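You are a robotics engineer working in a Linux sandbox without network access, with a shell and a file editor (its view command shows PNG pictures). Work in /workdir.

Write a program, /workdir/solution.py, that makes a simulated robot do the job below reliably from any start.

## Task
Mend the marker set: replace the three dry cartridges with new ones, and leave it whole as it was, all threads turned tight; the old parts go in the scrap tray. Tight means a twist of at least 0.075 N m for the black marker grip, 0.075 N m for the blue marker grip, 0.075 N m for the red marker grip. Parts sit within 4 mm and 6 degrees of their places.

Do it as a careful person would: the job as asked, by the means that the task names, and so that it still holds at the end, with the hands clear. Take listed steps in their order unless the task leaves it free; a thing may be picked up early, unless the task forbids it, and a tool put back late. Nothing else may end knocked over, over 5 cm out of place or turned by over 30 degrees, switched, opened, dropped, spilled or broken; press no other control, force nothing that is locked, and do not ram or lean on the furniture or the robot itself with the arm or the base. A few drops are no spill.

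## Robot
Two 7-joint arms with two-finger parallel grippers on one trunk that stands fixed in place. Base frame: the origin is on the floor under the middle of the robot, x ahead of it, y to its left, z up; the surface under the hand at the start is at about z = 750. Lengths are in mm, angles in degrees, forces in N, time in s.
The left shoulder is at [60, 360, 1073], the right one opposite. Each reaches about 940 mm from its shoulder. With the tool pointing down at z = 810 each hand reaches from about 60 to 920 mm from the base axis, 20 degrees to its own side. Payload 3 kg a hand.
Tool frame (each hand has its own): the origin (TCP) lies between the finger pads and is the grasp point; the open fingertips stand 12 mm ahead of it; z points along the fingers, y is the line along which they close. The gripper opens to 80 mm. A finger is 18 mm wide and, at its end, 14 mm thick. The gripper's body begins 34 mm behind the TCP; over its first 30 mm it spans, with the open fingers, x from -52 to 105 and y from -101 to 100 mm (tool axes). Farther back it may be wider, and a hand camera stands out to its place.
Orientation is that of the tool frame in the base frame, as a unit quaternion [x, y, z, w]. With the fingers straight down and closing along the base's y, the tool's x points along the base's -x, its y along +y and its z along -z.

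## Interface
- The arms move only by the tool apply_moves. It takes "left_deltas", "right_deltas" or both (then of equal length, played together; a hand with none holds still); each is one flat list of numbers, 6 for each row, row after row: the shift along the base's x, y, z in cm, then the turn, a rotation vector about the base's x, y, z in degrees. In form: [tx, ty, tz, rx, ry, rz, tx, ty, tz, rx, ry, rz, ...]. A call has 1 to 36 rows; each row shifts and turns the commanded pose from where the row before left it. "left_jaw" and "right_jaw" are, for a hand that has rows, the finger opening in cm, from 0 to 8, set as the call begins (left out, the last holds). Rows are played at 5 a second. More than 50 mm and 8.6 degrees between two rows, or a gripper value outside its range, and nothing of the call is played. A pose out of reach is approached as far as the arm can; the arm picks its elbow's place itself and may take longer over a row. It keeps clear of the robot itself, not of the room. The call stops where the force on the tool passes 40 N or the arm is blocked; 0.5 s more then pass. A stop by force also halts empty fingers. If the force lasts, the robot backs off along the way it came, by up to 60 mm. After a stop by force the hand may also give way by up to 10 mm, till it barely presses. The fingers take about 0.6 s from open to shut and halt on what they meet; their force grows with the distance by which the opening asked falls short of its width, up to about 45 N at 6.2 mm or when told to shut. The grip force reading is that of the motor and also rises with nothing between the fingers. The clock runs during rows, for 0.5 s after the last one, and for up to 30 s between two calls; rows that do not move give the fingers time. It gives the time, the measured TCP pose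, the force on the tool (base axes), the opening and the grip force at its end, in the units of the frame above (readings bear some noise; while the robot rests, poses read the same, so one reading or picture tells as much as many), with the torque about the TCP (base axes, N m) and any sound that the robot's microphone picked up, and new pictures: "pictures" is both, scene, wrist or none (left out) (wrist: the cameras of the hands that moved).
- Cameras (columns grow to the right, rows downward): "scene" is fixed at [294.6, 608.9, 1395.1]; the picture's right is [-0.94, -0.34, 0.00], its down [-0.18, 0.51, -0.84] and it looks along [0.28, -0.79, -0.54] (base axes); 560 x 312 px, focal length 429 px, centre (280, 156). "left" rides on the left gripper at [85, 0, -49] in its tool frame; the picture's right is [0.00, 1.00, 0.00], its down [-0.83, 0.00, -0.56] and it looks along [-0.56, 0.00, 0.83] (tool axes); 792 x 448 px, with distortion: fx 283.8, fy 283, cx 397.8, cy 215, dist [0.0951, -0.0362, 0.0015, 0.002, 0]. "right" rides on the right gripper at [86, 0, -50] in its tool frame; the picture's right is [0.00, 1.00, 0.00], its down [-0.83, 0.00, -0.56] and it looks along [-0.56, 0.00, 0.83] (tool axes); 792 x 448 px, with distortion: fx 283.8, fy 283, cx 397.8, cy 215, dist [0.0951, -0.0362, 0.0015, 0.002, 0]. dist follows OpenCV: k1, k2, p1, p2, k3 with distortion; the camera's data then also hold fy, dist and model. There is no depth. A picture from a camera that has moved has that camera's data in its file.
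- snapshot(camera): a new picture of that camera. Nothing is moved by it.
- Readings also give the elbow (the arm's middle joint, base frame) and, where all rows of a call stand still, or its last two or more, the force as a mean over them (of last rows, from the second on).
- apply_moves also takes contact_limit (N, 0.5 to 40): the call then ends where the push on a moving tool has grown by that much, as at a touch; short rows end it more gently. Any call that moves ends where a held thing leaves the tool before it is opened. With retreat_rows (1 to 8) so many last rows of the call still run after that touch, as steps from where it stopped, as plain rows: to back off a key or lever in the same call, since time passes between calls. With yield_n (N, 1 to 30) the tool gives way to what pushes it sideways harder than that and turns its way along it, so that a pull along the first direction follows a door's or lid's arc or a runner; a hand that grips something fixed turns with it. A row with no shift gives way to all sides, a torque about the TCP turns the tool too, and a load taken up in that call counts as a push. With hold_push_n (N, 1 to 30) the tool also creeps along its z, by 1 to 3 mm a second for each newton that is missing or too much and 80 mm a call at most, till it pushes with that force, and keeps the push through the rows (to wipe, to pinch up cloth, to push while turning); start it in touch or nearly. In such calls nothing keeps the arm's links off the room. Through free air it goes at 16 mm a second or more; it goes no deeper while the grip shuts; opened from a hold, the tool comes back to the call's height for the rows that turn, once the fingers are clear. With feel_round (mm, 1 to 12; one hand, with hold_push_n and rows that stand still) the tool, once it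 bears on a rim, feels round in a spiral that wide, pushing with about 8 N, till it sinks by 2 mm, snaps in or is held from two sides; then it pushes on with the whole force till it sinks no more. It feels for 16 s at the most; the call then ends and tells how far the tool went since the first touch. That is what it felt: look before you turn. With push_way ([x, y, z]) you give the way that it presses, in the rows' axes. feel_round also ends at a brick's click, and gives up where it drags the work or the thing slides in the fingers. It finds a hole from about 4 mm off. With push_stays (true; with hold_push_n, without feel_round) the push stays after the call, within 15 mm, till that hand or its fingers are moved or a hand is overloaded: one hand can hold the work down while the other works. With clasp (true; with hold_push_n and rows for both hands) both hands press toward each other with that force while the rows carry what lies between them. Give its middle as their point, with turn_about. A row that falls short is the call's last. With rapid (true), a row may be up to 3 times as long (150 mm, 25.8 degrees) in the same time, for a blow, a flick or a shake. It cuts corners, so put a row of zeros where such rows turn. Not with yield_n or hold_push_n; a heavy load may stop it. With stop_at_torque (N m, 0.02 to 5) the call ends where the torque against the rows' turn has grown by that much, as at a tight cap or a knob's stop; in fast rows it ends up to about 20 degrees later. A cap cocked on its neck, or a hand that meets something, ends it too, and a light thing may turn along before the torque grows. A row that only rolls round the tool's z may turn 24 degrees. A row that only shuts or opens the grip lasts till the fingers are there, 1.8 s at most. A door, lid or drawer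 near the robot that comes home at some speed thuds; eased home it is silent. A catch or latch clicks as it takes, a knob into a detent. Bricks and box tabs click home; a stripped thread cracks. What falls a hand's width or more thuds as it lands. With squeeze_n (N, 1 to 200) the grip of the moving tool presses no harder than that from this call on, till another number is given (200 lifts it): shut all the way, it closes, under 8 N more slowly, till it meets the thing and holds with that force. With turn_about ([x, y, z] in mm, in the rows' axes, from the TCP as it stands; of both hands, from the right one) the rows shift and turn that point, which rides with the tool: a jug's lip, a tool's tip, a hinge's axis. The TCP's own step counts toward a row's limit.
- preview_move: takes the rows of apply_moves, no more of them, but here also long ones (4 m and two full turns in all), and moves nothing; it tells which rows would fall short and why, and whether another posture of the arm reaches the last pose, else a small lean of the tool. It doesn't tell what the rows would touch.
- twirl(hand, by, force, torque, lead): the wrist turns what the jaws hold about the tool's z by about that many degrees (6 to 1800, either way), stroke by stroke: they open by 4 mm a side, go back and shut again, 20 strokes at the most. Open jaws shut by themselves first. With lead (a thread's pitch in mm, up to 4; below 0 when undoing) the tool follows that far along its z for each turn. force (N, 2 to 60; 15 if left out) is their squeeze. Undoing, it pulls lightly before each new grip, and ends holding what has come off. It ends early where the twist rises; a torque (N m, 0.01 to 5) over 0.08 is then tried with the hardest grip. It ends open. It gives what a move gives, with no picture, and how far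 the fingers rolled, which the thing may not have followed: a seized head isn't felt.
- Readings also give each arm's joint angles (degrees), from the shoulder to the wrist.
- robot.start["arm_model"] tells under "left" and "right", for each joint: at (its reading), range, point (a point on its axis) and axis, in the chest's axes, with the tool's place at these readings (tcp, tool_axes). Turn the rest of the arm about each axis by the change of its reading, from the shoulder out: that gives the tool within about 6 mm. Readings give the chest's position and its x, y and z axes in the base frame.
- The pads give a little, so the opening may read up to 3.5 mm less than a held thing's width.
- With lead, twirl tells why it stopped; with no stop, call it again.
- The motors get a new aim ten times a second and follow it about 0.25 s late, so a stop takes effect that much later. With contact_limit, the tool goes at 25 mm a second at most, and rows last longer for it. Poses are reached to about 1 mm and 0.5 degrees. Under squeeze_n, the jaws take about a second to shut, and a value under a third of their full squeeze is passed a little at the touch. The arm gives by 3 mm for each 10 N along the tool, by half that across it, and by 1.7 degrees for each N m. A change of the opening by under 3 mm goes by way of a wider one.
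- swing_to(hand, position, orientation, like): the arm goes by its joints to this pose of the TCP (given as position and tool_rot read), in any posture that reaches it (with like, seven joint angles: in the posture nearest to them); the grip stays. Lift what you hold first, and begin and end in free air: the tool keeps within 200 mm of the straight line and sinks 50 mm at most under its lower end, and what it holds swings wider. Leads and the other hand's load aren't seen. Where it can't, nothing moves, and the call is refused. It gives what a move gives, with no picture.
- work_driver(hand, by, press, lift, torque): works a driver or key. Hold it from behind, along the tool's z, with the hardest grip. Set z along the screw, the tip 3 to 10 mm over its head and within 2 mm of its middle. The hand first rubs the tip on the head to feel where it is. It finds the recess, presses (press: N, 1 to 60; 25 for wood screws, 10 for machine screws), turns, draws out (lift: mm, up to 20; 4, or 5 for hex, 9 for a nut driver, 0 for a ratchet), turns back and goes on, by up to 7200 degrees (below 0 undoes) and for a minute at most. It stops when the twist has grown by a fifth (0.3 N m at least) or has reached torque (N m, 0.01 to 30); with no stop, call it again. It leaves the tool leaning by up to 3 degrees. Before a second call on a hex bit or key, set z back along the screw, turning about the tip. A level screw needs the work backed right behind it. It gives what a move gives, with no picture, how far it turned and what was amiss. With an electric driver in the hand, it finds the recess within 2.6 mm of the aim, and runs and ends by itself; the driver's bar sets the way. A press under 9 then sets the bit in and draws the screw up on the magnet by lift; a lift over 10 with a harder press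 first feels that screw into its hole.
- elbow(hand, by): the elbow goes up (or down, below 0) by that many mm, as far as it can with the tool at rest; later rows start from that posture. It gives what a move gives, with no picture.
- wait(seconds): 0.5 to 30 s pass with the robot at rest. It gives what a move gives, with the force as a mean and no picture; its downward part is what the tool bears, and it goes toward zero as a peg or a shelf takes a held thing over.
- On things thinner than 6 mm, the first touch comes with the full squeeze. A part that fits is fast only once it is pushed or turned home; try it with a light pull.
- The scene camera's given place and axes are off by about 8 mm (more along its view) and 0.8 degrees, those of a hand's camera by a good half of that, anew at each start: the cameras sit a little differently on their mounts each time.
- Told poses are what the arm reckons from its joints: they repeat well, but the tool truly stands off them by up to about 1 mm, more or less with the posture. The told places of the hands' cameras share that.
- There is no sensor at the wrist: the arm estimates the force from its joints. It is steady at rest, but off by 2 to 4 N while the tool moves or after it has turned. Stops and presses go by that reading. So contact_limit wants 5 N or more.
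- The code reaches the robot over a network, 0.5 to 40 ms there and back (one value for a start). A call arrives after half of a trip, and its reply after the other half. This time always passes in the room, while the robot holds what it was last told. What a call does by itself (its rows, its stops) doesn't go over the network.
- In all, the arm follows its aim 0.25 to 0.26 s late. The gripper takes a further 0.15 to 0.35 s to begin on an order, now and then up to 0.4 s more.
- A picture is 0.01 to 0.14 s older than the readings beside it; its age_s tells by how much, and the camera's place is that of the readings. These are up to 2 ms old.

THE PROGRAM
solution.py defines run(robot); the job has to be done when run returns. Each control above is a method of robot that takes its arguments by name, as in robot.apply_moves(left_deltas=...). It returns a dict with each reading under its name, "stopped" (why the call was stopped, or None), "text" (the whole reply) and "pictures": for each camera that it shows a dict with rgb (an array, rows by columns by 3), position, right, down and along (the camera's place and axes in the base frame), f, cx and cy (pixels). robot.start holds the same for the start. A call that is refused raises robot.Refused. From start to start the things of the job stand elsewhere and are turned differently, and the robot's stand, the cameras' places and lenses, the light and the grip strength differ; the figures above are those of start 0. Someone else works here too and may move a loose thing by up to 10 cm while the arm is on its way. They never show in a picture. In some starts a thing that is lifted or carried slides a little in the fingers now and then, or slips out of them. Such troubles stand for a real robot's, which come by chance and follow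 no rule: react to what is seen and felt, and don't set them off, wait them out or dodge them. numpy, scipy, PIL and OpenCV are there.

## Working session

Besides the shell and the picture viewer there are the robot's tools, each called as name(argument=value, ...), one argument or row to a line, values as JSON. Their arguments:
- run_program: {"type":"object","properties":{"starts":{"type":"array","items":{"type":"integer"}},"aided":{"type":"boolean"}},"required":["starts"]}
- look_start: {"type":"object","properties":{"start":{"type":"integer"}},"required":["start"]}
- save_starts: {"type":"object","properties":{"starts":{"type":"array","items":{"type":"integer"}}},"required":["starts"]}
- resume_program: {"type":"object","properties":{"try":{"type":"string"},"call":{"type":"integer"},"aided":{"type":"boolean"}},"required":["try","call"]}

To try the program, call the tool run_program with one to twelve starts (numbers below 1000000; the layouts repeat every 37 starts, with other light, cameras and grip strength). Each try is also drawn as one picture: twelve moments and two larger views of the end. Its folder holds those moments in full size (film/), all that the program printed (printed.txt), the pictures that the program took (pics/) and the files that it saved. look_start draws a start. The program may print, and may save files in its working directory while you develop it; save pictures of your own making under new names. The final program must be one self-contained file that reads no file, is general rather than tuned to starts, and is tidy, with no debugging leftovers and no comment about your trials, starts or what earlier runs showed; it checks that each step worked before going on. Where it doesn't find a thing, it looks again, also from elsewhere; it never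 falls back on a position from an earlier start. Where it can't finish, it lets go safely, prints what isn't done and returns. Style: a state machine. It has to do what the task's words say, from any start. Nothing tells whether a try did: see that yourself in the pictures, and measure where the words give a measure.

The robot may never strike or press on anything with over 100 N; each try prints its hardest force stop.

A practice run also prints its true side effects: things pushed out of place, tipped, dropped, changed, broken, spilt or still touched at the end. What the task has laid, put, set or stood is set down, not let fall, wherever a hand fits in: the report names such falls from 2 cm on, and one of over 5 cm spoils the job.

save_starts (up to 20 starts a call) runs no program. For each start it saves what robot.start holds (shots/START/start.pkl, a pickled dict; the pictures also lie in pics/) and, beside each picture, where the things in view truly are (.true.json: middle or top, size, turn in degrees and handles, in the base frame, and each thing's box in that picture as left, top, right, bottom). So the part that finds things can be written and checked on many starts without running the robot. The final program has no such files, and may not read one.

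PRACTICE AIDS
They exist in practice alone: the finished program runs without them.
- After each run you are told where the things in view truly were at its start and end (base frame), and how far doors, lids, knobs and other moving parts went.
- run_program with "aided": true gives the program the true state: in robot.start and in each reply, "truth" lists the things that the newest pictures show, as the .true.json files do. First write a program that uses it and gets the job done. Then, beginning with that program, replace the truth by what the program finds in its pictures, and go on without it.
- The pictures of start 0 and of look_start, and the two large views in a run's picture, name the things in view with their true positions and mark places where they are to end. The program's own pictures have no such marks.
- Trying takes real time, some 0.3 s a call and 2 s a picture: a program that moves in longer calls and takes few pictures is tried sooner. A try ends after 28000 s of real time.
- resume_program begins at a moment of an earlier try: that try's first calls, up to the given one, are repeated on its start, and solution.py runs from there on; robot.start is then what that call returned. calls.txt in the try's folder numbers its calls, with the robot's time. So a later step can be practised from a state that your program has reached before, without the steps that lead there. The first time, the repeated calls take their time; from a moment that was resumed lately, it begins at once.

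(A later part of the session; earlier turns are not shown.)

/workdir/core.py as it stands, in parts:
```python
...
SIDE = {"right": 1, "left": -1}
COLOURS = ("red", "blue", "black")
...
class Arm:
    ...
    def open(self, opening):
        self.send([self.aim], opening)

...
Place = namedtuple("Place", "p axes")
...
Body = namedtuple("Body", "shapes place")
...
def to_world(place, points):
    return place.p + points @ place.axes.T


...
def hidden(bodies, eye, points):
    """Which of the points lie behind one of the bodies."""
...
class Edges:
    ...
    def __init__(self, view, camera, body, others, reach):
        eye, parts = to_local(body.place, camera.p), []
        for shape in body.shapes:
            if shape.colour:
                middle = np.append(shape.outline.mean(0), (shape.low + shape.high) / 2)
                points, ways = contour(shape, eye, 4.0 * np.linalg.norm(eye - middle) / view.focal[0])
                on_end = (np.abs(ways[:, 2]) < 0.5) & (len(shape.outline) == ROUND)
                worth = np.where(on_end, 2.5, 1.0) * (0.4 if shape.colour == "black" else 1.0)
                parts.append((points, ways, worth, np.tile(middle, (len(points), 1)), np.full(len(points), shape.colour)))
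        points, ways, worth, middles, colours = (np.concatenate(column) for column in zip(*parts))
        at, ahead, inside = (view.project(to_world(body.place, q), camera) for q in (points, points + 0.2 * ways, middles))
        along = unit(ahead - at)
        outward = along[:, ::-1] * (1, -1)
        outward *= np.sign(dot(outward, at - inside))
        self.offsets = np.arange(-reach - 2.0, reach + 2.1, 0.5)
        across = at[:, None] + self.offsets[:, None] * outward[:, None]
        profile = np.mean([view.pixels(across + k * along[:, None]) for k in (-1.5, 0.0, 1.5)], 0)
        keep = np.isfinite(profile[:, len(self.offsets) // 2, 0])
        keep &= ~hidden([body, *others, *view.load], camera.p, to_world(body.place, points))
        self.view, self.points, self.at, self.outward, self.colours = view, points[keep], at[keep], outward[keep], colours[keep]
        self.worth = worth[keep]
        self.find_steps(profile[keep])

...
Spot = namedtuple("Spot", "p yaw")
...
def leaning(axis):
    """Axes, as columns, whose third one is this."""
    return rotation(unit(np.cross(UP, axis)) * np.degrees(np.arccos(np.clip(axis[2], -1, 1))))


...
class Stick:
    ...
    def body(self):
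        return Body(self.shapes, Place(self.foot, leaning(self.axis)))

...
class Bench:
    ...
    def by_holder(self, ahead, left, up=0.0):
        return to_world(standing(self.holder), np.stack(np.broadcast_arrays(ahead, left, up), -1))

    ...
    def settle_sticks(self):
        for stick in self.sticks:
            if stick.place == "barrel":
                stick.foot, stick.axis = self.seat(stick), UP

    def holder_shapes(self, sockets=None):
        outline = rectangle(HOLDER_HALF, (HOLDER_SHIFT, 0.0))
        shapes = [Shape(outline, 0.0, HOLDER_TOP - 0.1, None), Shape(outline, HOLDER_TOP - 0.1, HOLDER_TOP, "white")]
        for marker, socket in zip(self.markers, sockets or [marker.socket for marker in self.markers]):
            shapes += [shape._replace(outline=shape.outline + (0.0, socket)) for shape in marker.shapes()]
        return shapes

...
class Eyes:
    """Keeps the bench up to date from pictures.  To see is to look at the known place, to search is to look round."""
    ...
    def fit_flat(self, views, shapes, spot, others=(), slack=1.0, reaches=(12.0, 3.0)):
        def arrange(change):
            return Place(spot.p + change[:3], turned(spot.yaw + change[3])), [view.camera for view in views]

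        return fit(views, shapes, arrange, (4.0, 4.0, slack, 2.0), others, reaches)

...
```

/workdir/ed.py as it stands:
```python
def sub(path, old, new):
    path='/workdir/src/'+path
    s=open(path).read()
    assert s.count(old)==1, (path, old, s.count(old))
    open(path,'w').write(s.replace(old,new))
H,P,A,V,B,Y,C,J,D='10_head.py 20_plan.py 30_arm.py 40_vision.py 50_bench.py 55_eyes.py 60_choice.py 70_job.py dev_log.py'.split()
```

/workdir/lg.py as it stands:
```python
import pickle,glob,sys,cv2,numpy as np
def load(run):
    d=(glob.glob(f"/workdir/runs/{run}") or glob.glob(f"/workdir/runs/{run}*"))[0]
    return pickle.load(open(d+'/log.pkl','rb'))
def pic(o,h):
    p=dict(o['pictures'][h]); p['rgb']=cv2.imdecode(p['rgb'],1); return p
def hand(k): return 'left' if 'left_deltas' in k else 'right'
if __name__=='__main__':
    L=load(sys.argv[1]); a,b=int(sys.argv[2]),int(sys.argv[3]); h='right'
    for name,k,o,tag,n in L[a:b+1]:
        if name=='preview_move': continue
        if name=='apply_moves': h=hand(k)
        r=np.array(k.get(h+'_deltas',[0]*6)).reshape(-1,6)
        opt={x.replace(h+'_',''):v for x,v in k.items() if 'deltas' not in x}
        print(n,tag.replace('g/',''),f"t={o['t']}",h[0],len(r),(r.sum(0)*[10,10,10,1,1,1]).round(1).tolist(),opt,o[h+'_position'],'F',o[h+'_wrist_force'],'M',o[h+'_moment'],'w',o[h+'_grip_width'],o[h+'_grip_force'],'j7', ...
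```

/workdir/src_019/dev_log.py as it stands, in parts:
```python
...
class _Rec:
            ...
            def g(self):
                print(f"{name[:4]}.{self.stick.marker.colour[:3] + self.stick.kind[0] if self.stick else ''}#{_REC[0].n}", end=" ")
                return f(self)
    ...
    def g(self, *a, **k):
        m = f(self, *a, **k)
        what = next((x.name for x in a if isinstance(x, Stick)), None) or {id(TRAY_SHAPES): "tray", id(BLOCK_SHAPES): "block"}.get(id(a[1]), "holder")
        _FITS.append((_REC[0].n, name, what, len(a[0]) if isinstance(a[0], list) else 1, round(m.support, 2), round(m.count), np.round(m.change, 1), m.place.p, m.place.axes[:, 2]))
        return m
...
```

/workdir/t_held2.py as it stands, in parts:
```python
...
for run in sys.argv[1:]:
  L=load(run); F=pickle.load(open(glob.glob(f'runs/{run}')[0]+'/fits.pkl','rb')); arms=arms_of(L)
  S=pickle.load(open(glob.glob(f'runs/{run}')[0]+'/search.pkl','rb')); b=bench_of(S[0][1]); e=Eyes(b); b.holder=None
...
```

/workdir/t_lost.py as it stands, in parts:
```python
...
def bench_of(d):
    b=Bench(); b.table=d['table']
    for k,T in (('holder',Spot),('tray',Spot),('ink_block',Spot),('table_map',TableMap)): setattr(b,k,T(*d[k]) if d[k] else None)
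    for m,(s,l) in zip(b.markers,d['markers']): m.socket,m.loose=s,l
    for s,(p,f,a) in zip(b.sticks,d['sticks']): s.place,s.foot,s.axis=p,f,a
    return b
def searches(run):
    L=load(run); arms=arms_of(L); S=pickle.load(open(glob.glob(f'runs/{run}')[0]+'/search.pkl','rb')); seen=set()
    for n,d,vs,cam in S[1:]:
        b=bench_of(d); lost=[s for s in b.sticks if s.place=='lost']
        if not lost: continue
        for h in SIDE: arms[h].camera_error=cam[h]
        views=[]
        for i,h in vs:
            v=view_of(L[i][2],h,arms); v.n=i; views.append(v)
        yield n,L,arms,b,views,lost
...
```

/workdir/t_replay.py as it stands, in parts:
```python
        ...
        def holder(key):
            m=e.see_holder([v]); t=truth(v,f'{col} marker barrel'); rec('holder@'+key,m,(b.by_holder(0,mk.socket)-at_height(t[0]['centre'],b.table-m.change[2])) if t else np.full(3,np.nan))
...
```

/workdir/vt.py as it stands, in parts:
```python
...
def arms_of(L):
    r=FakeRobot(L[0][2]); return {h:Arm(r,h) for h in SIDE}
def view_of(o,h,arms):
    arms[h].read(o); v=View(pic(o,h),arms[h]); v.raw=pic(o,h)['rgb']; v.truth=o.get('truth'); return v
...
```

View /workdir/v/a.png

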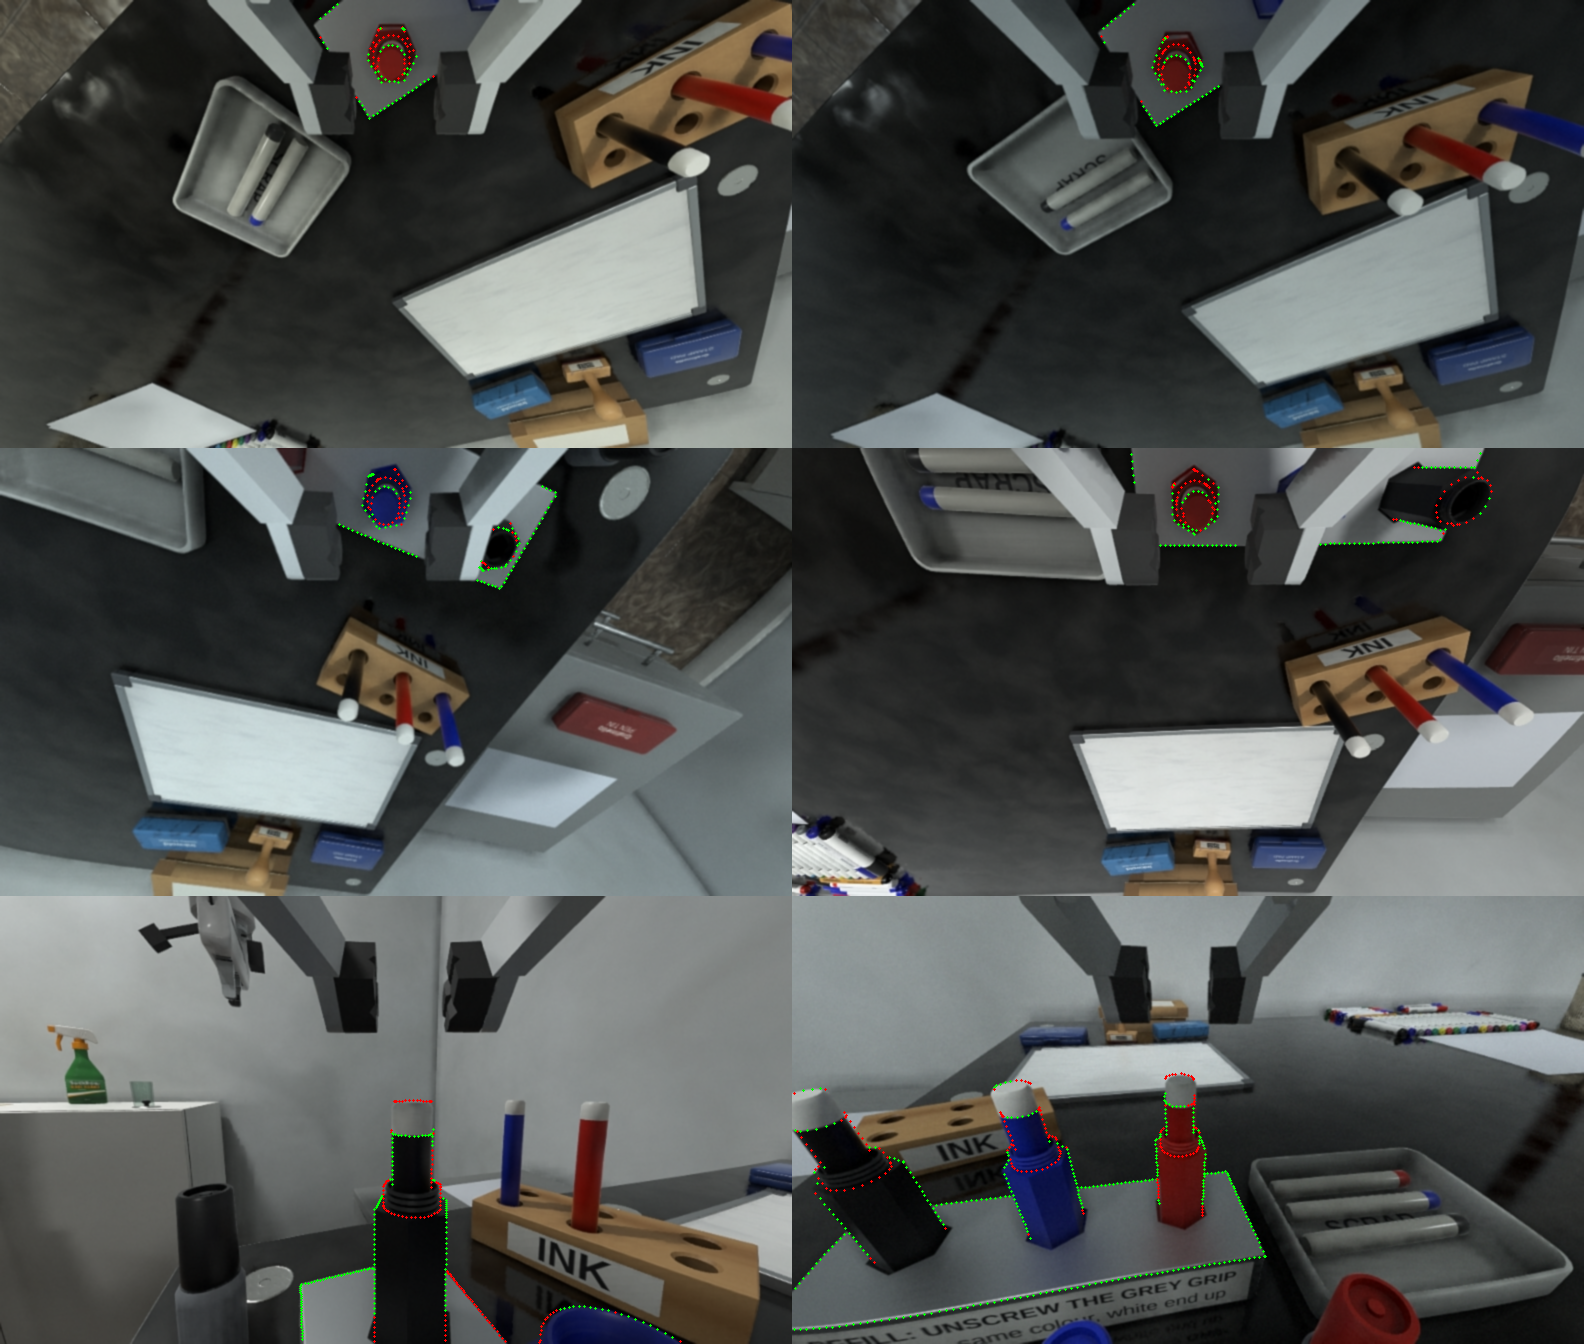

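```bash
cd /workdir && export OMP_NUM_THREADS=1 && cat t_aim.py; cat > t_sup.py <<'E'
"""replays the single holder fits of the normal path; prints support and error against the true holder place"""
from t_lost import *
import json
rows=[]
for run in sys.argv[2:]:
    L=load(run); arms=arms_of(L); S=pickle.load(open(glob.glob(f'runs/{run}')[0]+'/search.pkl','rb')); b=bench_of(S[0][1]); e=Eyes(b)
    F=pickle.load(open(glob.glob(f'runs/{run}')[0]+'/fits.pkl','rb'))
    for h in SIDE: arms[h].camera_error=S[0][3][h]
    order=['black','blue','red']
    for f in F:
        n=f[0]; tag=L[n][3]
        if f[2]!='holder' or f[3]!=1 or not re.search('dry:fetch|new:insert',tag): continue
        col,kind=tag.split(':')[0].split('.'); after='find' in tag
        for m in b.markers:
            m.grip.place='hand'; m.loose=True; k=order.index(m.colour)-order.index(col)
            m.dry.place='hand' if kind=='new' or k<0 else 'barrel'
            m.new.place='barrel' if kind=='new' and (k<0 or k==0 and after) else 'hand'
        b.settle_sticks(); v=view_of(L[n][2],hand(L[n][1]),arms)
        if kind=='new' and not after:
            hd=next(g for g in F if g[0]==n and g[1]=='held'); s=next(x for x in b.sticks if x.name==hd[2])
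            v.load=[Body(s.shapes,Place(v.tool.p+v.tool.axes@hd[7],leaning(v.tool.axes@hd[8])))]
        m=e.fit_flat([v],b.holder_shapes(),b.holder,[]); sock=b.markers[COLOURS.index(col)].socket
        seat=to_world(m.place,np.array([0,sock,0.]))[:2]
        wrong=[e.fit_flat([v],b.holder_shapes(),Spot(b.holder.p+d,b.holder.yaw),[]) for d in ((25,0,0),(-25,10,0),(10,35,0),(0,-58,0))]
        wrong=max([w.support for w in wrong if np.linalg.norm(w.place.p-m.place.p)>6 and w.count>60],default=0)
        rows.append((kind+('after' if after else ''),m.support,m.count,*(seat-b.by_holder(0.,sock)[:2]),wrong))
pickle.dump(rows,open(sys.argv[1],'wb'))
E
cat > t_sup_show.py <<'E'
import pickle,sys,numpy as np
np.set_printoptions(precision=2,suppress=True,linewidth=200)
R=sum((pickle.load(open(f,'rb')) for f in sys.argv[1:]),[])
for k in sorted({r[0] for r in R}):
    A=np.array([r[1:] for r in R if r[0]==k]); print(k,len(A),'low',np.sort(A[:,0])[:5],'count',np.sort(A[:,1])[:3],'rms',np.sqrt((A[:,2:4]**2).mean(0)),'max',np.abs(A[:,2:4]).max(0),'wrong',np.sort(A[:,4])[-5:])
E
(python3 t_sup.py /tmp/o1.pkl $(cd runs; ls -d 019_start[67]* 019_start8[01]) & python3 t_sup.py /tmp/o2.pkl $(cd runs; ls -d 019_start8[2-7]); wait); python3 t_sup_show.py /tmp/o1.pkl /tmp/o2.pkl
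python3 - <<'E'
from ed import *
sub(V,"""                worth = np.where(on_end, 2.5, 1.0) * (0.4 if shape.colour == "black" else 1.0)
""","""                alike = [other for other in body.shapes if other.colour == shape.colour and other is not shape]
                faint = hidden([Body(alike, Place(np.zeros(3), np.eye(3)))], eye, 2 * points - eye)
                worth = np.where(on_end, 2.5, 1.0) * np.where(faint, 0.25, 1.0) * (0.4 if shape.colour == "black" else 1.0)
""")
E
(python3 t_sup.py /tmp/n1.pkl $(cd runs; ls -d 019_start[67]* 019_start8[01]) & python3 t_sup.py /tmp/n2.pkl $(cd runs; ls -d 019_start8[2-7]); wait); python3 t_sup_show.py /tmp/n1.pkl /tmp/n2.pkl
```

```text
from lg import *
import re
np.set_printoptions(precision=1,suppress=True)
E=[]
for d in sorted(sum((glob.glob('runs/'+p) for p in sys.argv[1:]),[])):
    L=load(d[5:]); last={}; out=''
    for i,(name,k,o,tag,n) in enumerate(L):
        if o.get('pictures'):
            for t in o.get('truth') or []:
                if 'centre' in t: last[t['name']]=np.array(t['centre'])
        m=re.match(r'(\w+)\.grip:(unscrew|tighten)/take$',tag)
        if m and name=='apply_moves' and k.get(hand(k)+'_jaw')==0:
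            h=hand(k); g=last[m[1]+' marker grip']; e=np.array(o[h+'_position'])-g
            nxt=next((t['centre'] for _,_,o2,_,_ in L[i:] if o2.get('pictures') for t in o2['truth'] if t['name']==m[1]+' marker barrel'),g)
            out+=f" {m[1][:3]}{m[2][0]}{h[0]}{e[:2]}>{np.array(nxt[:2])-last[m[1]+' marker barrel'][:2]}"; E.append(e[:2])
    print(d[-7:],out)
E=np.array(E); print(len(E),E.mean(0),E.std(0),np.percentile(np.linalg.norm(E,axis=1),[50,90,100]))
dryafter 36 low [0.48 0.49 0.52 0.53 0.53] count [159.8 170.  172.1] rms [1.01 1.46] max [2.1  3.54] wrong [0.23 0.25 0.26 0.29 0.3 ]
new 36 low [0.6  0.65 0.65 0.66 0.67] count [186.  215.3 243.5] rms [0.72 0.79] max [1.93 2.22] wrong [0.29 0.29 0.3  0.31 0.32]
newafter 36 low [0.57 0.59 0.63 0.65 0.65] count [296.5 392.3 393.4] rms [0.59 0.74] max [1.45 2.03] wrong [0.33 0.33 0.33 0.33 0.34]
dryafter 36 low [0.61 0.62 0.62 0.62 0.62] count [101.62 104.75 114.08] rms [0.99 1.47] max [1.89 3.62] wrong [0.28 0.29 0.31 0.34 0.34]
new 36 low [0.72 0.74 0.75 0.76 0.77] count [158.62 186.8  204.05] rms [0.71 0.78] max [1.94 2.22] wrong [0.33 0.33 0.34 0.34 0.39]
newafter 36 low [0.6  0.67 0.76 0.76 0.77] count [279.85 321.48 328.77] rms [0.59 0.73] max [1.41 2.01] wrong [0.38 0.38 0.39 0.39 0.4 ]
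```

```bash
cd /workdir; cat build.sh; wc -l src/*; grep -n "100\b" src/55_eyes.py src/50_bench.py src/40_vision.py | head -40
```

```text
#!/bin/bash
# build.sh dev | drop | final
cd /workdir
core="src/10_head.py src/20_plan.py src/30_arm.py src/40_vision.py src/50_bench.py src/55_eyes.py src/60_choice.py src/70_job.py"
case $1 in
dev) cat $core src/dev_log.py > solution.py;;
drop) cat $core src/dev_log.py src/dev_drop.py > solution.py;;
final) cat $core > solution.py;;
esac
cat $core > core.py
python3 -c "import ast;ast.parse(open('solution.py').read())" && wc -l solution.py
    82 src/10_head.py
    96 src/20_plan.py
   138 src/30_arm.py
   233 src/40_vision.py
   153 src/50_bench.py
   336 src/55_eyes.py
   234 src/60_choice.py
   416 src/70_job.py
    68 src/dev_drop.py
   157 src/dev_log.py
   110 src/dev_truth.py
    47 src/exp_torque.py
  2070 total
src/55_eyes.py:137:        if is_good(match, 0.45, 100.0):
src/55_eyes.py:139:        return is_good(match, 0.45, 100.0)
```

```bash
cd /workdir; cat src/10_head.py src/20_plan.py
```

```text
"""Refill three markers: grips off, dry cartridges to the tray, new ones in, grips back on and tight.

Lengths are in mm, angles in degrees, forces in N, twists in N m.  A hand's pose is its TCP, a yaw about the
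vertical and a tilt; the fingers always close along a level line.  With yaw 0 and tilt 0 they point down and the
camera is on the robot's side; a positive tilt points them away from the camera's side.
"""
from collections import Counter, namedtuple
from contextlib import suppress
from enum import Enum
from itertools import permutations, product

import cv2
import numpy as np
from scipy.spatial.transform import Rotation

UP = np.array([0.0, 0.0, 1.0])
SIDE = {"right": 1, "left": -1}
COLOURS = ("red", "blue", "black")

# Sizes of the parts.  Heights count from the table, or from the part's own foot.
TABLE_GUESS = 750.0
HOLDER_HALF, HOLDER_TOP, HOLDER_SHIFT = (28.0, 90.0), 34.0, -4.0
SOCKET_PITCH = 58.0
BARREL_RADIUS, NECK_RADIUS, SHOULDER, MOUTH, BORE_FLOOR = 11.8, 8.5, 73.4, 79.4, 9.4
GRIP_RADIUS, GRIP_GREY, GRIP_LENGTH, CAP_RADIUS, CAP_TAPER = 11.0, 36.5, 70.0, 9.15, 0.94
THREAD_PITCH, THREAD_TURN = 2.0, 730.0
INK_RADIUS, INK_BODY, INK_LENGTH, INK_PLUG, PLUG_TAPER, INK_FOOT = 6.0, 5.8, 95.0, 9.0, 0.9, 5.0
BLOCK_HALF, BLOCK_TOP = (30.0, 62.0), 30.0
TRAY_HALF, TRAY_CORNER, TRAY_RIM, TRAY_FLOOR, TRAY_WALL = (62.5, 50.0), 10.0, 22.0, 4.0, 3.0

# How the parts are held: the grip by its upper edge with the cap just under the palm, a cartridge near its top.
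GRIP_HOLD, LYING_GRIP_HOLD, INK_HOLD = 38.5, 26.0, 86.5
FINGERTIP, FINGER_HALF = 12.0, 9.0
TWIST_NEEDED = 0.075

Pose = namedtuple("Pose", "p yaw tilt")


class Stuck(Exception):
    """A step cannot be carried out."""


def unit(v):
    return v / np.maximum(np.linalg.norm(v, axis=-1, keepdims=True), 1e-9)


def dot(a, b):
    return np.sum(a * b, axis=-1, keepdims=True)


def wrap(angle, period=360.0):
    return (angle + period / 2) % period - period / 2


def heading(yaw):
    """The level unit vector at this yaw."""
    a = np.radians(yaw)
    return np.stack([np.cos(a), np.sin(a), np.zeros_like(a)], -1)


def bearing(v):
    return np.degrees(np.arctan2(v[..., 1], v[..., 0]))


def at_height(p, z):
    return p * (1.0, 1.0, 0.0) + z * UP


def rotation(vector):
    return Rotation.from_rotvec(vector, degrees=True).as_matrix()


def turned(yaw):
    """Axes, as columns, of a thing that stands upright at this yaw."""
    return np.stack([heading(yaw), heading(yaw + 90.0), UP], -1)


def tool_axes(yaw, tilt):
    """The tool's axes as columns; takes arrays too."""
    yaw, tilt = np.broadcast_arrays(np.asarray(yaw, float), np.asarray(tilt, float))
    ahead, c, s = heading(yaw), np.cos(np.radians(tilt))[..., None], np.sin(np.radians(tilt))[..., None]
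    return np.stack([-c * ahead - s * UP, heading(yaw + 90.0), s * ahead - c * UP], -1)


# ---------------------------------------------------------------------------------------------- reach and clearance

UPPER_ARM, FOREARM, FOREARM_KINK, WRIST_BACK, WRIST_OFFSET = 326.6, 392.8, 12.1, 207.0, 88.0
STRETCH_LIMIT, HOPELESS = 700.0, 250.0
Posture = namedtuple("Posture", "stretch bend roll wrist")
Block = namedtuple("Block", "p yaw half radius top")


def excess(value, limit, scale):
    """A cost that is 0 up to the limit and 1 at one scale beyond it."""
    return (np.maximum(value - limit, 0) / scale) ** 2


def posture(shoulder, side, p, yaw, tilt):
    """The elbow-up posture for these poses: shoulder-to-wrist distance, joints 6 and 7, and the wrist's place."""
    axes = tool_axes(yaw, tilt)
    z = axes[..., 2]
    hub = p - WRIST_BACK * z
    back = unit(shoulder - hub) + UP
    for _ in range(8):
        offset = unit(back - dot(back, z) * z)
        wrist = hub + WRIST_OFFSET * offset
        line = unit(wrist - shoulder)
        span = np.linalg.norm(wrist - shoulder, axis=-1, keepdims=True)
        dip = np.arccos(np.clip((span ** 2 + FOREARM ** 2 - UPPER_ARM ** 2) / (2 * span * FOREARM), -1, 1))
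        dip = dip + np.radians(FOREARM_KINK)
        back = np.sin(dip) * unit(UP - dot(UP, line) * line) - np.cos(dip) * line
    level_roll = side * (bearing(p - shoulder) - yaw)
    roll = -side * np.degrees(np.arctan2(dot(offset, axes[..., 1]), dot(offset, axes[..., 0])))[..., 0]
    bend = np.degrees(np.arcsin(np.clip(dot(back, offset), -1, 1)))[..., 0]
    return Posture(span[..., 0], bend, level_roll + wrap(roll - level_roll), wrist)


def strain(shoulder, side, p, yaw, tilt):
    """How awkward these poses are for the arm: 0 is easy, HOPELESS is out of its range."""
    q = posture(shoulder, side, p, yaw, tilt)
    roll = np.abs(q.roll + 45.0)
    sideways = np.sin(np.radians(tilt)) * np.sin(np.radians(yaw - bearing(p - shoulder)))
    awkward = excess(q.stretch, 660, 20) + excess(35, q.bend, 10) + excess(roll, 100, 15) + (sideways / 0.4) ** 2
    return awkward + excess(q.stretch, STRETCH_LIMIT, 0.8) + excess(12, q.bend, 1) + excess(roll, 145, 1)


def box_skin(low, high, step):
    grids = [np.linspace(a, b, max(2, int(np.ceil((b - a) / step)) + 1)) for a, b in zip(low, high)]
    points = np.stack(np.meshgrid(*grids), -1).reshape(-1, 3)
    return points[np.any(np.isclose(points, low) | np.isclose(points, high), axis=1)]


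def finger_boxes(opening):
    """The fingers as boxes in the tool's frame."""
    boxes = []
    for inner, outer, half, z0, z1 in ((0, 14, FINGER_HALF, -6, FINGERTIP), (8, 22, 10, -20, -6), (10, 26, 11, -34, -20)):
        near, far = opening / 2 + inner, opening / 2 + outer
        boxes += [((-half, near, z0), (half, far, z1)), ((-half, -far, z0), (half, -near, z1))]
    return boxes


def hand_skin(opening):
    """Points on the fingers, the hand's body, its camera and the last link, in the tool's frame."""
    body = [((-21, -101, -55), (21, 101, -34)), ((-31, -102, -110), (31, 102, -55)), ((-53, -19, -82), (-28, 19, -43))]
    camera = box_skin((-13, -14, -13), (13, 14, 13), 7) @ Rotation.from_euler("y", 34, degrees=True).as_matrix()
    stalk = np.linspace((30, 0, -84), (78, 0, -62), 7)
    link = [46 * heading(a) - z * UP for a in range(0, 360, 20) for z in range(110, 261, 25)]
    return np.vstack([box_skin(*b, 6) for b in finger_boxes(opening)] + [box_skin(*b, 11) for b in body]
                     + [camera + (90, 0, -66), stalk, link])


def column(p, radius, top):
    return Block(p, 0.0, (0.0, 0.0), radius, top)


def gap_to(points, block):
    """Distance of points from an upright block with rounded corners."""
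    c, s = np.cos(np.radians(block.yaw)), np.sin(np.radians(block.yaw))
    dx, dy = points[..., 0] - float(block.p[0]), points[..., 1] - float(block.p[1])
    u, v = np.abs(float(c) * dx + float(s) * dy) - block.half[0], np.abs(float(c) * dy - float(s) * dx) - block.half[1]
    beside = np.hypot(np.maximum(u, 0), np.maximum(v, 0)) + np.minimum(np.maximum(u, v), 0) - block.radius
    return np.maximum(beside, points[..., 2] - float(block.top))


def clearance(shoulder, side, p, yaw, tilt, skin, blocks, table):
    """The least gap between the hand's skin at each pose and the blocks or the table."""
    axes = tool_axes(yaw, tilt).astype(np.float32)
    skin = skin.astype(np.float32) @ np.swapaxes(axes, -1, -2) + np.asarray(p, np.float32)[..., None, :]
    wrist = posture(shoulder, side, p, yaw, tilt).wrist
    gap = np.minimum(skin[..., 2].min(-1), wrist[..., 2] - 75) - table
    for block in blocks:
        gap = np.minimum(gap, np.minimum(gap_to(skin, block).min(-1), gap_to(wrist, block) - 75))
    return gap


def grid(*values):
    """Every combination of the values, as one flat array for each of them."""
    return [g.ravel() for g in np.meshgrid(*[np.asarray(v, float) for v in values])]
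```

```bash
cd /workdir; cat src/30_arm.py src/40_vision.py
```

```text
# ------------------------------------------------------------------------------------------------------------ the arms

ROW_SHIFT, ROW_TURN, ROW_ROLL, MAX_ROWS = 40.0, 7.6, 22.0, 36


def between(a, b, share):
    return Pose(*(u + share * (v - u) for u, v in zip(a, b)))


def raised(pose, by):
    return pose._replace(p=pose.p + by * UP)


def at_level(pose, other):
    return pose._replace(p=at_height(pose.p, other.p[2]))


def steps_along(start, path, shift=ROW_SHIFT, roll=ROW_ROLL):
    """The path cut into poses that lie one row apart."""
    poses = []
    for goal in path:
        swing, tip = goal.yaw - start.yaw, goal.tilt - start.tilt
        way = np.linalg.norm(goal.p - start.p)
        only_rolls = max(abs(start.tilt), abs(goal.tilt)) < 0.3 and way < 2
        count = int(np.ceil(max(way / shift, np.hypot(swing, tip) / (roll if only_rolls else ROW_TURN), 1)))
        poses += [between(start, goal, (k + 1) / count) for k in range(count)]
        start = goal
    return poses


def stacked(poses):
    return Pose(*(np.array(column) for column in zip(*poses)))


class Arm:
    """One arm with its gripper and camera."""

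    def __init__(self, robot, name):
        start = robot.start
        self.robot, self.name, self.side = robot, name, SIDE[name]
        self.shoulder = start["chest position"] + start["arm_model"][name]["point"][0] @ np.array(start["chest axes"])
        self.home = Pose(np.array([620.0, -510.0 * self.side, 1010.0]), 0.0, 0.0)
        self.camera_error = np.zeros(6)
        self.read(start)
        self.aim, self.drift = self.pose, np.zeros(6)
        self.eye = (start["pictures"][name]["position"] - self.pose.p) @ self.axes

    def read(self, reply):
        self.reply = reply
        p = np.array(reply[f"{self.name}_position"], float)
        self.axes = Rotation.from_quat(reply[f"{self.name}_tool_rot"]).as_matrix()
        rough_yaw = bearing(p - self.shoulder) - self.side * reply[f"{self.name}_joint angles"][6]
        yaw = rough_yaw + wrap(bearing(self.axes[:, 1]) - 90.0 - rough_yaw)
        self.pose = Pose(p, yaw, np.degrees(np.arctan2(self.axes[:, 2] @ heading(yaw), -self.axes[2, 2])))
        self.width = reply[f"{self.name}_grip_width"]

    def strain(self, pose):
        return strain(self.shoulder, self.side, *pose)

    def clearance(self, pose, skin, blocks, table):
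        return clearance(self.shoulder, self.side, *pose, skin, blocks, table)

    def rows(self, poses):
        p, axes, rows = self.aim.p + self.drift[:3], rotation(self.drift[3:]) @ tool_axes(*self.aim[1:]), []
        for goal in poses:
            turn = Rotation.from_matrix(tool_axes(*goal[1:]) @ axes.T).as_rotvec(degrees=True)
            rows += [float(v) for v in (*(goal.p - p) / 10, *turn)]
            p, axes = goal.p, tool_axes(*goal[1:])
        return rows

    def note_drift(self):
        """In free air, most of the gap between aim and reading is drift; the next row takes it out."""
        turn = Rotation.from_matrix(self.axes @ tool_axes(*self.aim[1:]).T).as_rotvec(degrees=True)
        if np.linalg.norm(self.pose.p - self.aim.p) > 4.0 or np.linalg.norm(turn) > 1.2:
            self.aim = self.pose
        else:
            self.drift = 0.7 * np.concatenate([self.pose.p - self.aim.p, turn])

    def send(self, poses, opening=None, **options):
        """Plays one row for each pose and keeps track of the pose that the arm aims at."""
        if opening is not None:
            options[f"{self.name}_jaw"] = opening / 10
        self.read(self.robot.apply_moves(**{f"{self.name}_deltas": self.rows(poses)}, **options))
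        self.drift = np.zeros(6)
        if not self.reply["stopped"]:
            self.aim = poses[-1]
            return True
        way = stacked([between(a, b, share) for a, b in zip([self.aim] + poses, poses) for share in np.linspace(0, 1, 51)])
        miss = np.linalg.norm(way.p - self.pose.p, axis=1) + 0.3 * np.hypot(way.yaw - self.pose.yaw, way.tilt - self.pose.tilt)
        self.aim = Pose(*(v[np.argmin(miss)] for v in way)) if miss.min() < 3.0 else self.pose
        return False

    def move(self, *path, shift=ROW_SHIFT, roll=ROW_ROLL, **options):
        """Follows the path; False if the move was stopped."""
        poses = steps_along(self.aim, path, shift, roll)
        return all(self.send(poses[first:first + MAX_ROWS], **options) for first in range(0, len(poses), MAX_ROWS))

    def can_follow(self, path):
        poses = steps_along(self.aim, path)
        poses = poses[:-1][::len(poses) // (MAX_ROWS - 1) + 1] + poses[-1:]
        return "every row is in reach" in self.robot.preview_move(**{f"{self.name}_deltas": self.rows(poses)})["text"]

    def feel(self, goal, shift=6.0):
        """Goes to the goal by touch; False if something is in the way.  A touch counts when it repeats."""
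        origin, touched = self.aim, None
        for attempt in range(6):
            if self.move(goal, shift=shift, contact_limit=5 + attempt // 2):
                return True
            if touched is not None and np.linalg.norm(self.pose.p - touched) < 1.2:
                break
            touched, shift = self.pose.p, 2.0
            self.move(between(self.aim, origin, min(1.0, 3.0 / max(np.linalg.norm(touched - origin.p), 0.1))))
        return False

    def open(self, opening):
        self.send([self.aim], opening)

    def shut(self, force):
        self.send([self.aim] * 2, 0.0, squeeze_n=force)

    def twirl(self, squeeze, torque):
        """Screws down what lies between the fingers; True once the twist has risen to the torque."""
        self.read(self.robot.twirl(hand=self.name, by=200, force=squeeze, torque=torque, lead=THREAD_PITCH))
        self.aim = self.pose._replace(tilt=0.0)
        return "rose to the torque" in (self.reply["stopped"] or "")

    def raise_elbow(self):
        """Tilted poses push the elbow aside; this brings it back over the shoulder."""
        if 25.0 < abs(self.reply[f"{self.name}_joint angles"][2]):
            self.read(self.robot.elbow(hand=self.name, by=400))
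            self.note_drift()

    def look(self):
        self.send([self.aim], pictures="wrist")
        self.note_drift()
        return View(self.reply["pictures"][self.name], self)


# ------------------------------------------------------------------------------------------------- pictures and shapes

Place = namedtuple("Place", "p axes")
Shape = namedtuple("Shape", "outline low high colour taper", defaults=[1.0])
Body = namedtuple("Body", "shapes place")
Match = namedtuple("Match", "place change support count")
SCAN_STEP, ROUND = 2.5, 32


def to_world(place, points):
    return place.p + points @ place.axes.T


def to_local(place, points):
    return (points - place.p) @ np.linalg.inv(place.axes).T


def disc(radius, at=(0.0, 0.0), corners=ROUND):
    return at + radius * heading(np.arange(corners) * 360.0 / corners)[:, :2]


def rectangle(half, at=(0.0, 0.0), radius=0.0):
    quarters = [heading(90.0 * k + np.linspace(0, 90, 4 if radius else 1))[:, :2] for k in range(4)]
    signs = ((1, 1), (-1, 1), (-1, -1), (1, -1))
    return at + np.vstack([np.subtract(half, radius) * sign + radius * arc for sign, arc in zip(signs, quarters)])


def faces(shape):
    """The planes round a convex prism, as outward normals and offsets: its sides, then its foot and its top."""
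    along = unit(np.roll(shape.outline, -1, 0) - shape.outline)
    sides = np.column_stack([along[:, 1], -along[:, 0], np.zeros(len(along))])
    offsets = np.sum(sides[:, :2] * shape.outline, 1)
    return np.vstack([sides, -UP, UP]), np.append(offsets, (-shape.low, shape.high))


def hidden(bodies, eye, points):
    """Which of the points lie behind one of the bodies."""
    points = points + 1.5 * unit(eye - points)
    covered = np.zeros(len(points), bool)
    for body in bodies:
        start = to_local(body.place, eye)
        rays = to_local(body.place, points) - start
        for shape in body.shapes:
            normals, offsets = faces(shape)
            slope = rays @ normals.T + 1e-9
            crossing = (offsets - normals @ start) / slope
            covered |= np.where(slope < 0, crossing, 0.0).max(1) < np.where(slope > 0, crossing, 1.0).min(1).clip(None, 1.0)
    return covered


def contour(shape, eye, step):
    """Points along the prism's outline as seen from the eye, and the outline's direction at each."""
    normals, offsets = faces(shape)
    *sides, foot, top = normals @ eye > offsets
    sides, count = np.array(sides), len(shape.outline)
    low = np.column_stack([shape.outline, np.full(count, shape.low)])
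    high = low.mean(0) + shape.taper * (low - low.mean(0)) + (shape.high - shape.low) * UP
    lines = ((low, np.roll(low, -1, 0), sides != foot), (high, np.roll(high, -1, 0), sides != top),
             (low, high, sides != np.roll(sides, 1)))
    starts = np.vstack([a[shown] for a, _, shown in lines])
    spans = np.vstack([(b - a)[shown] for a, b, shown in lines])
    lengths = np.linalg.norm(spans, axis=1)
    ends = np.cumsum(lengths)
    marks = np.arange(step / 2, lengths.sum(), step)
    line = np.searchsorted(ends, marks)
    return starts[line] + spans[line] * (1 - (ends[line] - marks) / lengths[line])[:, None], unit(spans[line])


def likeness(rgb, colour):
    """How much the pixels look like that colour; a difference of 1 is a clear contrast."""
    r, g, b = np.moveaxis(rgb + 10.0, -1, 0)
    if colour == "red":
        return 3.0 * (r - g) / (r + g)
    if colour == "blue":
        return 3.0 * (b - g) / (b + g)
    if colour == "wood":
        return 6.0 * (g - b) / (g + b)
    if colour == "black":
        return -2.0 * np.log(np.maximum(np.maximum(r, g), b))
    return 2.0 * np.log(np.minimum(np.minimum(r, g), b))


class View:
    """A picture from a hand's camera.  What the fingers cover reads as NaN."""

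    def __init__(self, picture, arm):
        self.arm, self.tool, self.width, self.load = arm, Place(arm.pose.p, arm.axes), arm.width, []
        self.told = Place(np.array(picture["position"]), np.stack([picture[k] for k in ("right", "down", "along")], -1))
        self.focal = np.array([picture["f"], picture.get("fy", picture["f"])])
        self.centre = np.array([picture["cx"], picture["cy"]])
        self.distortion = picture.get("dist", np.zeros(5))
        self.whole = cv2.GaussianBlur(picture["rgb"].astype(np.float32), (0, 0), 0.7)
        self.remount()

    def mounted(self, error):
        """The camera's place if it sits off its mount by this shift and turn."""
        return Place(to_world(self.told, error[:3]), self.told.axes @ rotation(error[3:]))

    def remount(self):
        self.camera, self.rgb = self.mounted(self.arm.camera_error), self.whole.copy()
        for box in finger_boxes(self.width):
            corners = self.project(to_world(self.tool, np.stack(grid(*zip(*box)), -1)))
            hull = cv2.convexHull(np.round(corners).astype(np.int32))
            cv2.fillConvexPoly(self.rgb, hull, (np.nan,) * 3)

    def project(self, points, camera=None):
        x, y, depth = np.moveaxis(to_local(camera or self.camera, points), -1, 0)
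        x, y = x / np.maximum(depth, 1.0), y / np.maximum(depth, 1.0)
        k1, k2, p1, p2, k3 = self.distortion
        r2 = np.minimum(x * x + y * y, 2.6)
        scale = 1 + r2 * (k1 + r2 * (k2 + r2 * k3))
        bent = (x * scale + 2 * p1 * x * y + p2 * (r2 + 2 * x * x), y * scale + 2 * p2 * x * y + p1 * (r2 + 2 * y * y))
        return np.where((r2 < 2.6)[..., None], self.centre + self.focal * np.stack(bent, -1), -1000.0)

    def pixels(self, at):
        flat = at.reshape(len(at), -1, 2).astype(np.float32)
        found = cv2.remap(self.rgb, flat, None, cv2.INTER_LINEAR, borderValue=(np.nan,) * 3)
        return found.reshape(*at.shape[:-1], 3)

    def colours(self, points):
        return self.pixels(self.project(points))


class Edges:
    """A body's outline in one view, with the steps in the picture that each of its points may belong to."""

    def __init__(self, view, camera, body, others, reach):
        eye, parts = to_local(body.place, camera.p), []
        for shape in body.shapes:
            if shape.colour:
                middle = np.append(shape.outline.mean(0), (shape.low + shape.high) / 2)
                points, ways = contour(shape, eye, 4.0 * np.linalg.norm(eye - middle) / view.focal[0])
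                on_end = (np.abs(ways[:, 2]) < 0.5) & (len(shape.outline) == ROUND)
                alike = [other for other in body.shapes if other.colour == shape.colour and other is not shape]
                faint = hidden([Body(alike, Place(np.zeros(3), np.eye(3)))], eye, 2 * points - eye)
                worth = np.where(on_end, 2.5, 1.0) * np.where(faint, 0.25, 1.0) * (0.4 if shape.colour == "black" else 1.0)
                parts.append((points, ways, worth, np.tile(middle, (len(points), 1)), np.full(len(points), shape.colour)))
        points, ways, worth, middles, colours = (np.concatenate(column) for column in zip(*parts))
        at, ahead, inside = (view.project(to_world(body.place, q), camera) for q in (points, points + 0.2 * ways, middles))
        along = unit(ahead - at)
        outward = along[:, ::-1] * (1, -1)
        outward *= np.sign(dot(outward, at - inside))
        self.offsets = np.arange(-reach - 2.0, reach + 2.1, 0.5)
        across = at[:, None] + self.offsets[:, None] * outward[:, None]
        profile = np.mean([view.pixels(across + k * along[:, None]) for k in (-1.5, 0.0, 1.5)], 0)
        keep = np.isfinite(profile[:, len(self.offsets) // 2, 0])
        keep &= ~hidden([body, *others, *view.load], camera.p, to_world(body.place, points))
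        self.view, self.points, self.at, self.outward, self.colours = view, points[keep], at[keep], outward[keep], colours[keep]
        self.worth = worth[keep]
        self.find_steps(profile[keep])

    def find_steps(self, profile):
        """Finds the peaks of contrast across the outline and weighs them by how well their inner side fits."""
        inner, outer = profile[:, :-8], profile[:, 8:]
        slope = np.linalg.norm(profile[:, 4:] - profile[:, :-4], axis=-1)
        before, peak, after = slope[:, 1:-3], slope[:, 2:-2], slope[:, 3:-1]
        self.offsets = self.offsets[4:-4] + 0.25 * (after - before) / np.maximum(2 * peak - before - after, 1e-6)
        weight = (peak >= before) * (peak > after) * np.clip(peak / (8.0 + 0.06 * (inner + outer).mean(-1)) - 0.5, 0, 1)
        for colour in set(self.colours):
            own = self.colours == colour
            inside = likeness(inner[own], colour)
            least = {"grey": 1.0, "wood": 0.8, "white": 0.35, "black": 0.35}.get(colour, 0.0)
            weight[own] *= np.clip(2.5 * (inside - likeness(outer[own], colour)), least, 1)
            if colour in ("red", "blue", "wood"):
                weight[own] *= np.clip(4.0 * inside - 1.0, 0, 1)
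            else:
                weight[own] *= np.clip(3.0 - 4.0 * np.maximum(likeness(inner[own], "red"), likeness(inner[own], "blue")), 0, 1)
        self.weight = np.nan_to_num(weight)
        self.offsets = np.where(self.weight > 0, self.offsets, 0.0)

    def shift(self, place, camera):
        """How far outward the points move, in pixels, with the body and the camera in these places."""
        return dot(self.view.project(to_world(place, self.points), camera) - self.at, self.outward)[:, 0]


def fit(views, shapes, arrange, spread, others=(), reaches=(10.0, 3.0)):
    """Moves a body till its outline lies on edges in the views.

    arrange(change) gives the body's place and the cameras' places; spread is how far each number of the change is
    expected to be from 0.  The match's support is the share of the outline that has found an edge.
    """
    spread, change = np.asarray(spread, float), np.zeros(len(spread))
    for reach in reaches:
        place, cameras = arrange(change)
        seen = [Edges(view, camera, Body(shapes, place), others, reach) for view, camera in zip(views, cameras)]
        nudged = [arrange(change + 0.05 * step) for step in np.eye(len(change))]
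        slopes = np.stack([np.concatenate([e.shift(moved, c) for e, c in zip(seen, eyes)]) for moved, eyes in nudged], -1) / 0.05
        offsets, weight, worth = (np.concatenate([getattr(e, k) for e in seen]) for k in ("offsets", "weight", "worth"))
        step = np.zeros(len(change))
        for blur in np.geomspace(0.7 * reach, 0.8, 14):
            miss = offsets - (slopes @ step)[:, None]
            pull = weight * np.exp(-0.5 * (miss / blur) ** 2)
            share = worth[:, None] * pull / (pull.sum(1, keepdims=True) + 0.15) / (3.0 * blur) ** 2
            stiffness = slopes.T @ (slopes * share.sum(1)[:, None]) + np.diag(spread ** -2)
            step = step + np.linalg.solve(stiffness, slopes.T @ (share * miss).sum(1) - (change + step) / spread ** 2)
        change = change + step
    found = (weight * (np.abs(offsets - (slopes @ step)[:, None]) < 1.3)).max(1, initial=0.0)
    return Match(arrange(change)[0], change, float(found @ worth / (worth.sum() + 3.0)), float(worth.sum()))


def scan(views, contrasts, middle, reach, turns, allowed=None, most=4):
    """The best places, within reach of the middle, for a thing that shows these contrasts.

    Each contrast is a colour, a point of the thing that should look like it, and a point that should do so less.
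    allowed(points, axes) tells at which of the points the thing can be when it is turned like that.
    """
    size, margin = int(reach / SCAN_STEP), 44
    line = SCAN_STEP * np.arange(-size - margin, size + margin + 1)
    floor = middle + np.stack([*np.meshgrid(line, line, indexing="ij"), np.zeros((len(line),) * 2)], -1)
    total, count = np.zeros((2, len(turns), 2 * size + 1, 2 * size + 1), np.float32)
    for view in views:
        planes = {}
        for k, axes in enumerate(turns):
            for colour, *pair in contrasts:
                values = []
                for x, y, z in np.round(np.array(pair) @ axes.T / (SCAN_STEP, SCAN_STEP, 1.0)).astype(int):
                    if (colour, z) not in planes:
                        planes[colour, z] = likeness(view.colours(floor + z * UP), colour)
                    values.append(planes[colour, z][margin + x:len(line) - margin + x, margin + y:len(line) - margin + y])
                contrast = np.clip(values[0] - values[1], -0.5, 1.0)
                shown = np.isfinite(contrast)
                total[k] += np.where(shown, contrast, 0.0)
                count[k] += shown
    score, found = total / (count + 0.5 * len(contrasts)), []
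    if allowed:
        score[~np.array([allowed(floor[margin:-margin, margin:-margin], axes) for axes in turns])] = -1.0
    for _ in range(most):
        k, i, j = np.unravel_index(np.argmax(score), score.shape)
        found.append((float(score[k, i, j]), Place(floor[margin + i, margin + j], turns[k])))
        score[np.arange(k - 1, k + 2) % len(turns), max(i - 4, 0):i + 5, max(j - 4, 0):j + 5] = -1.0
    return found
```

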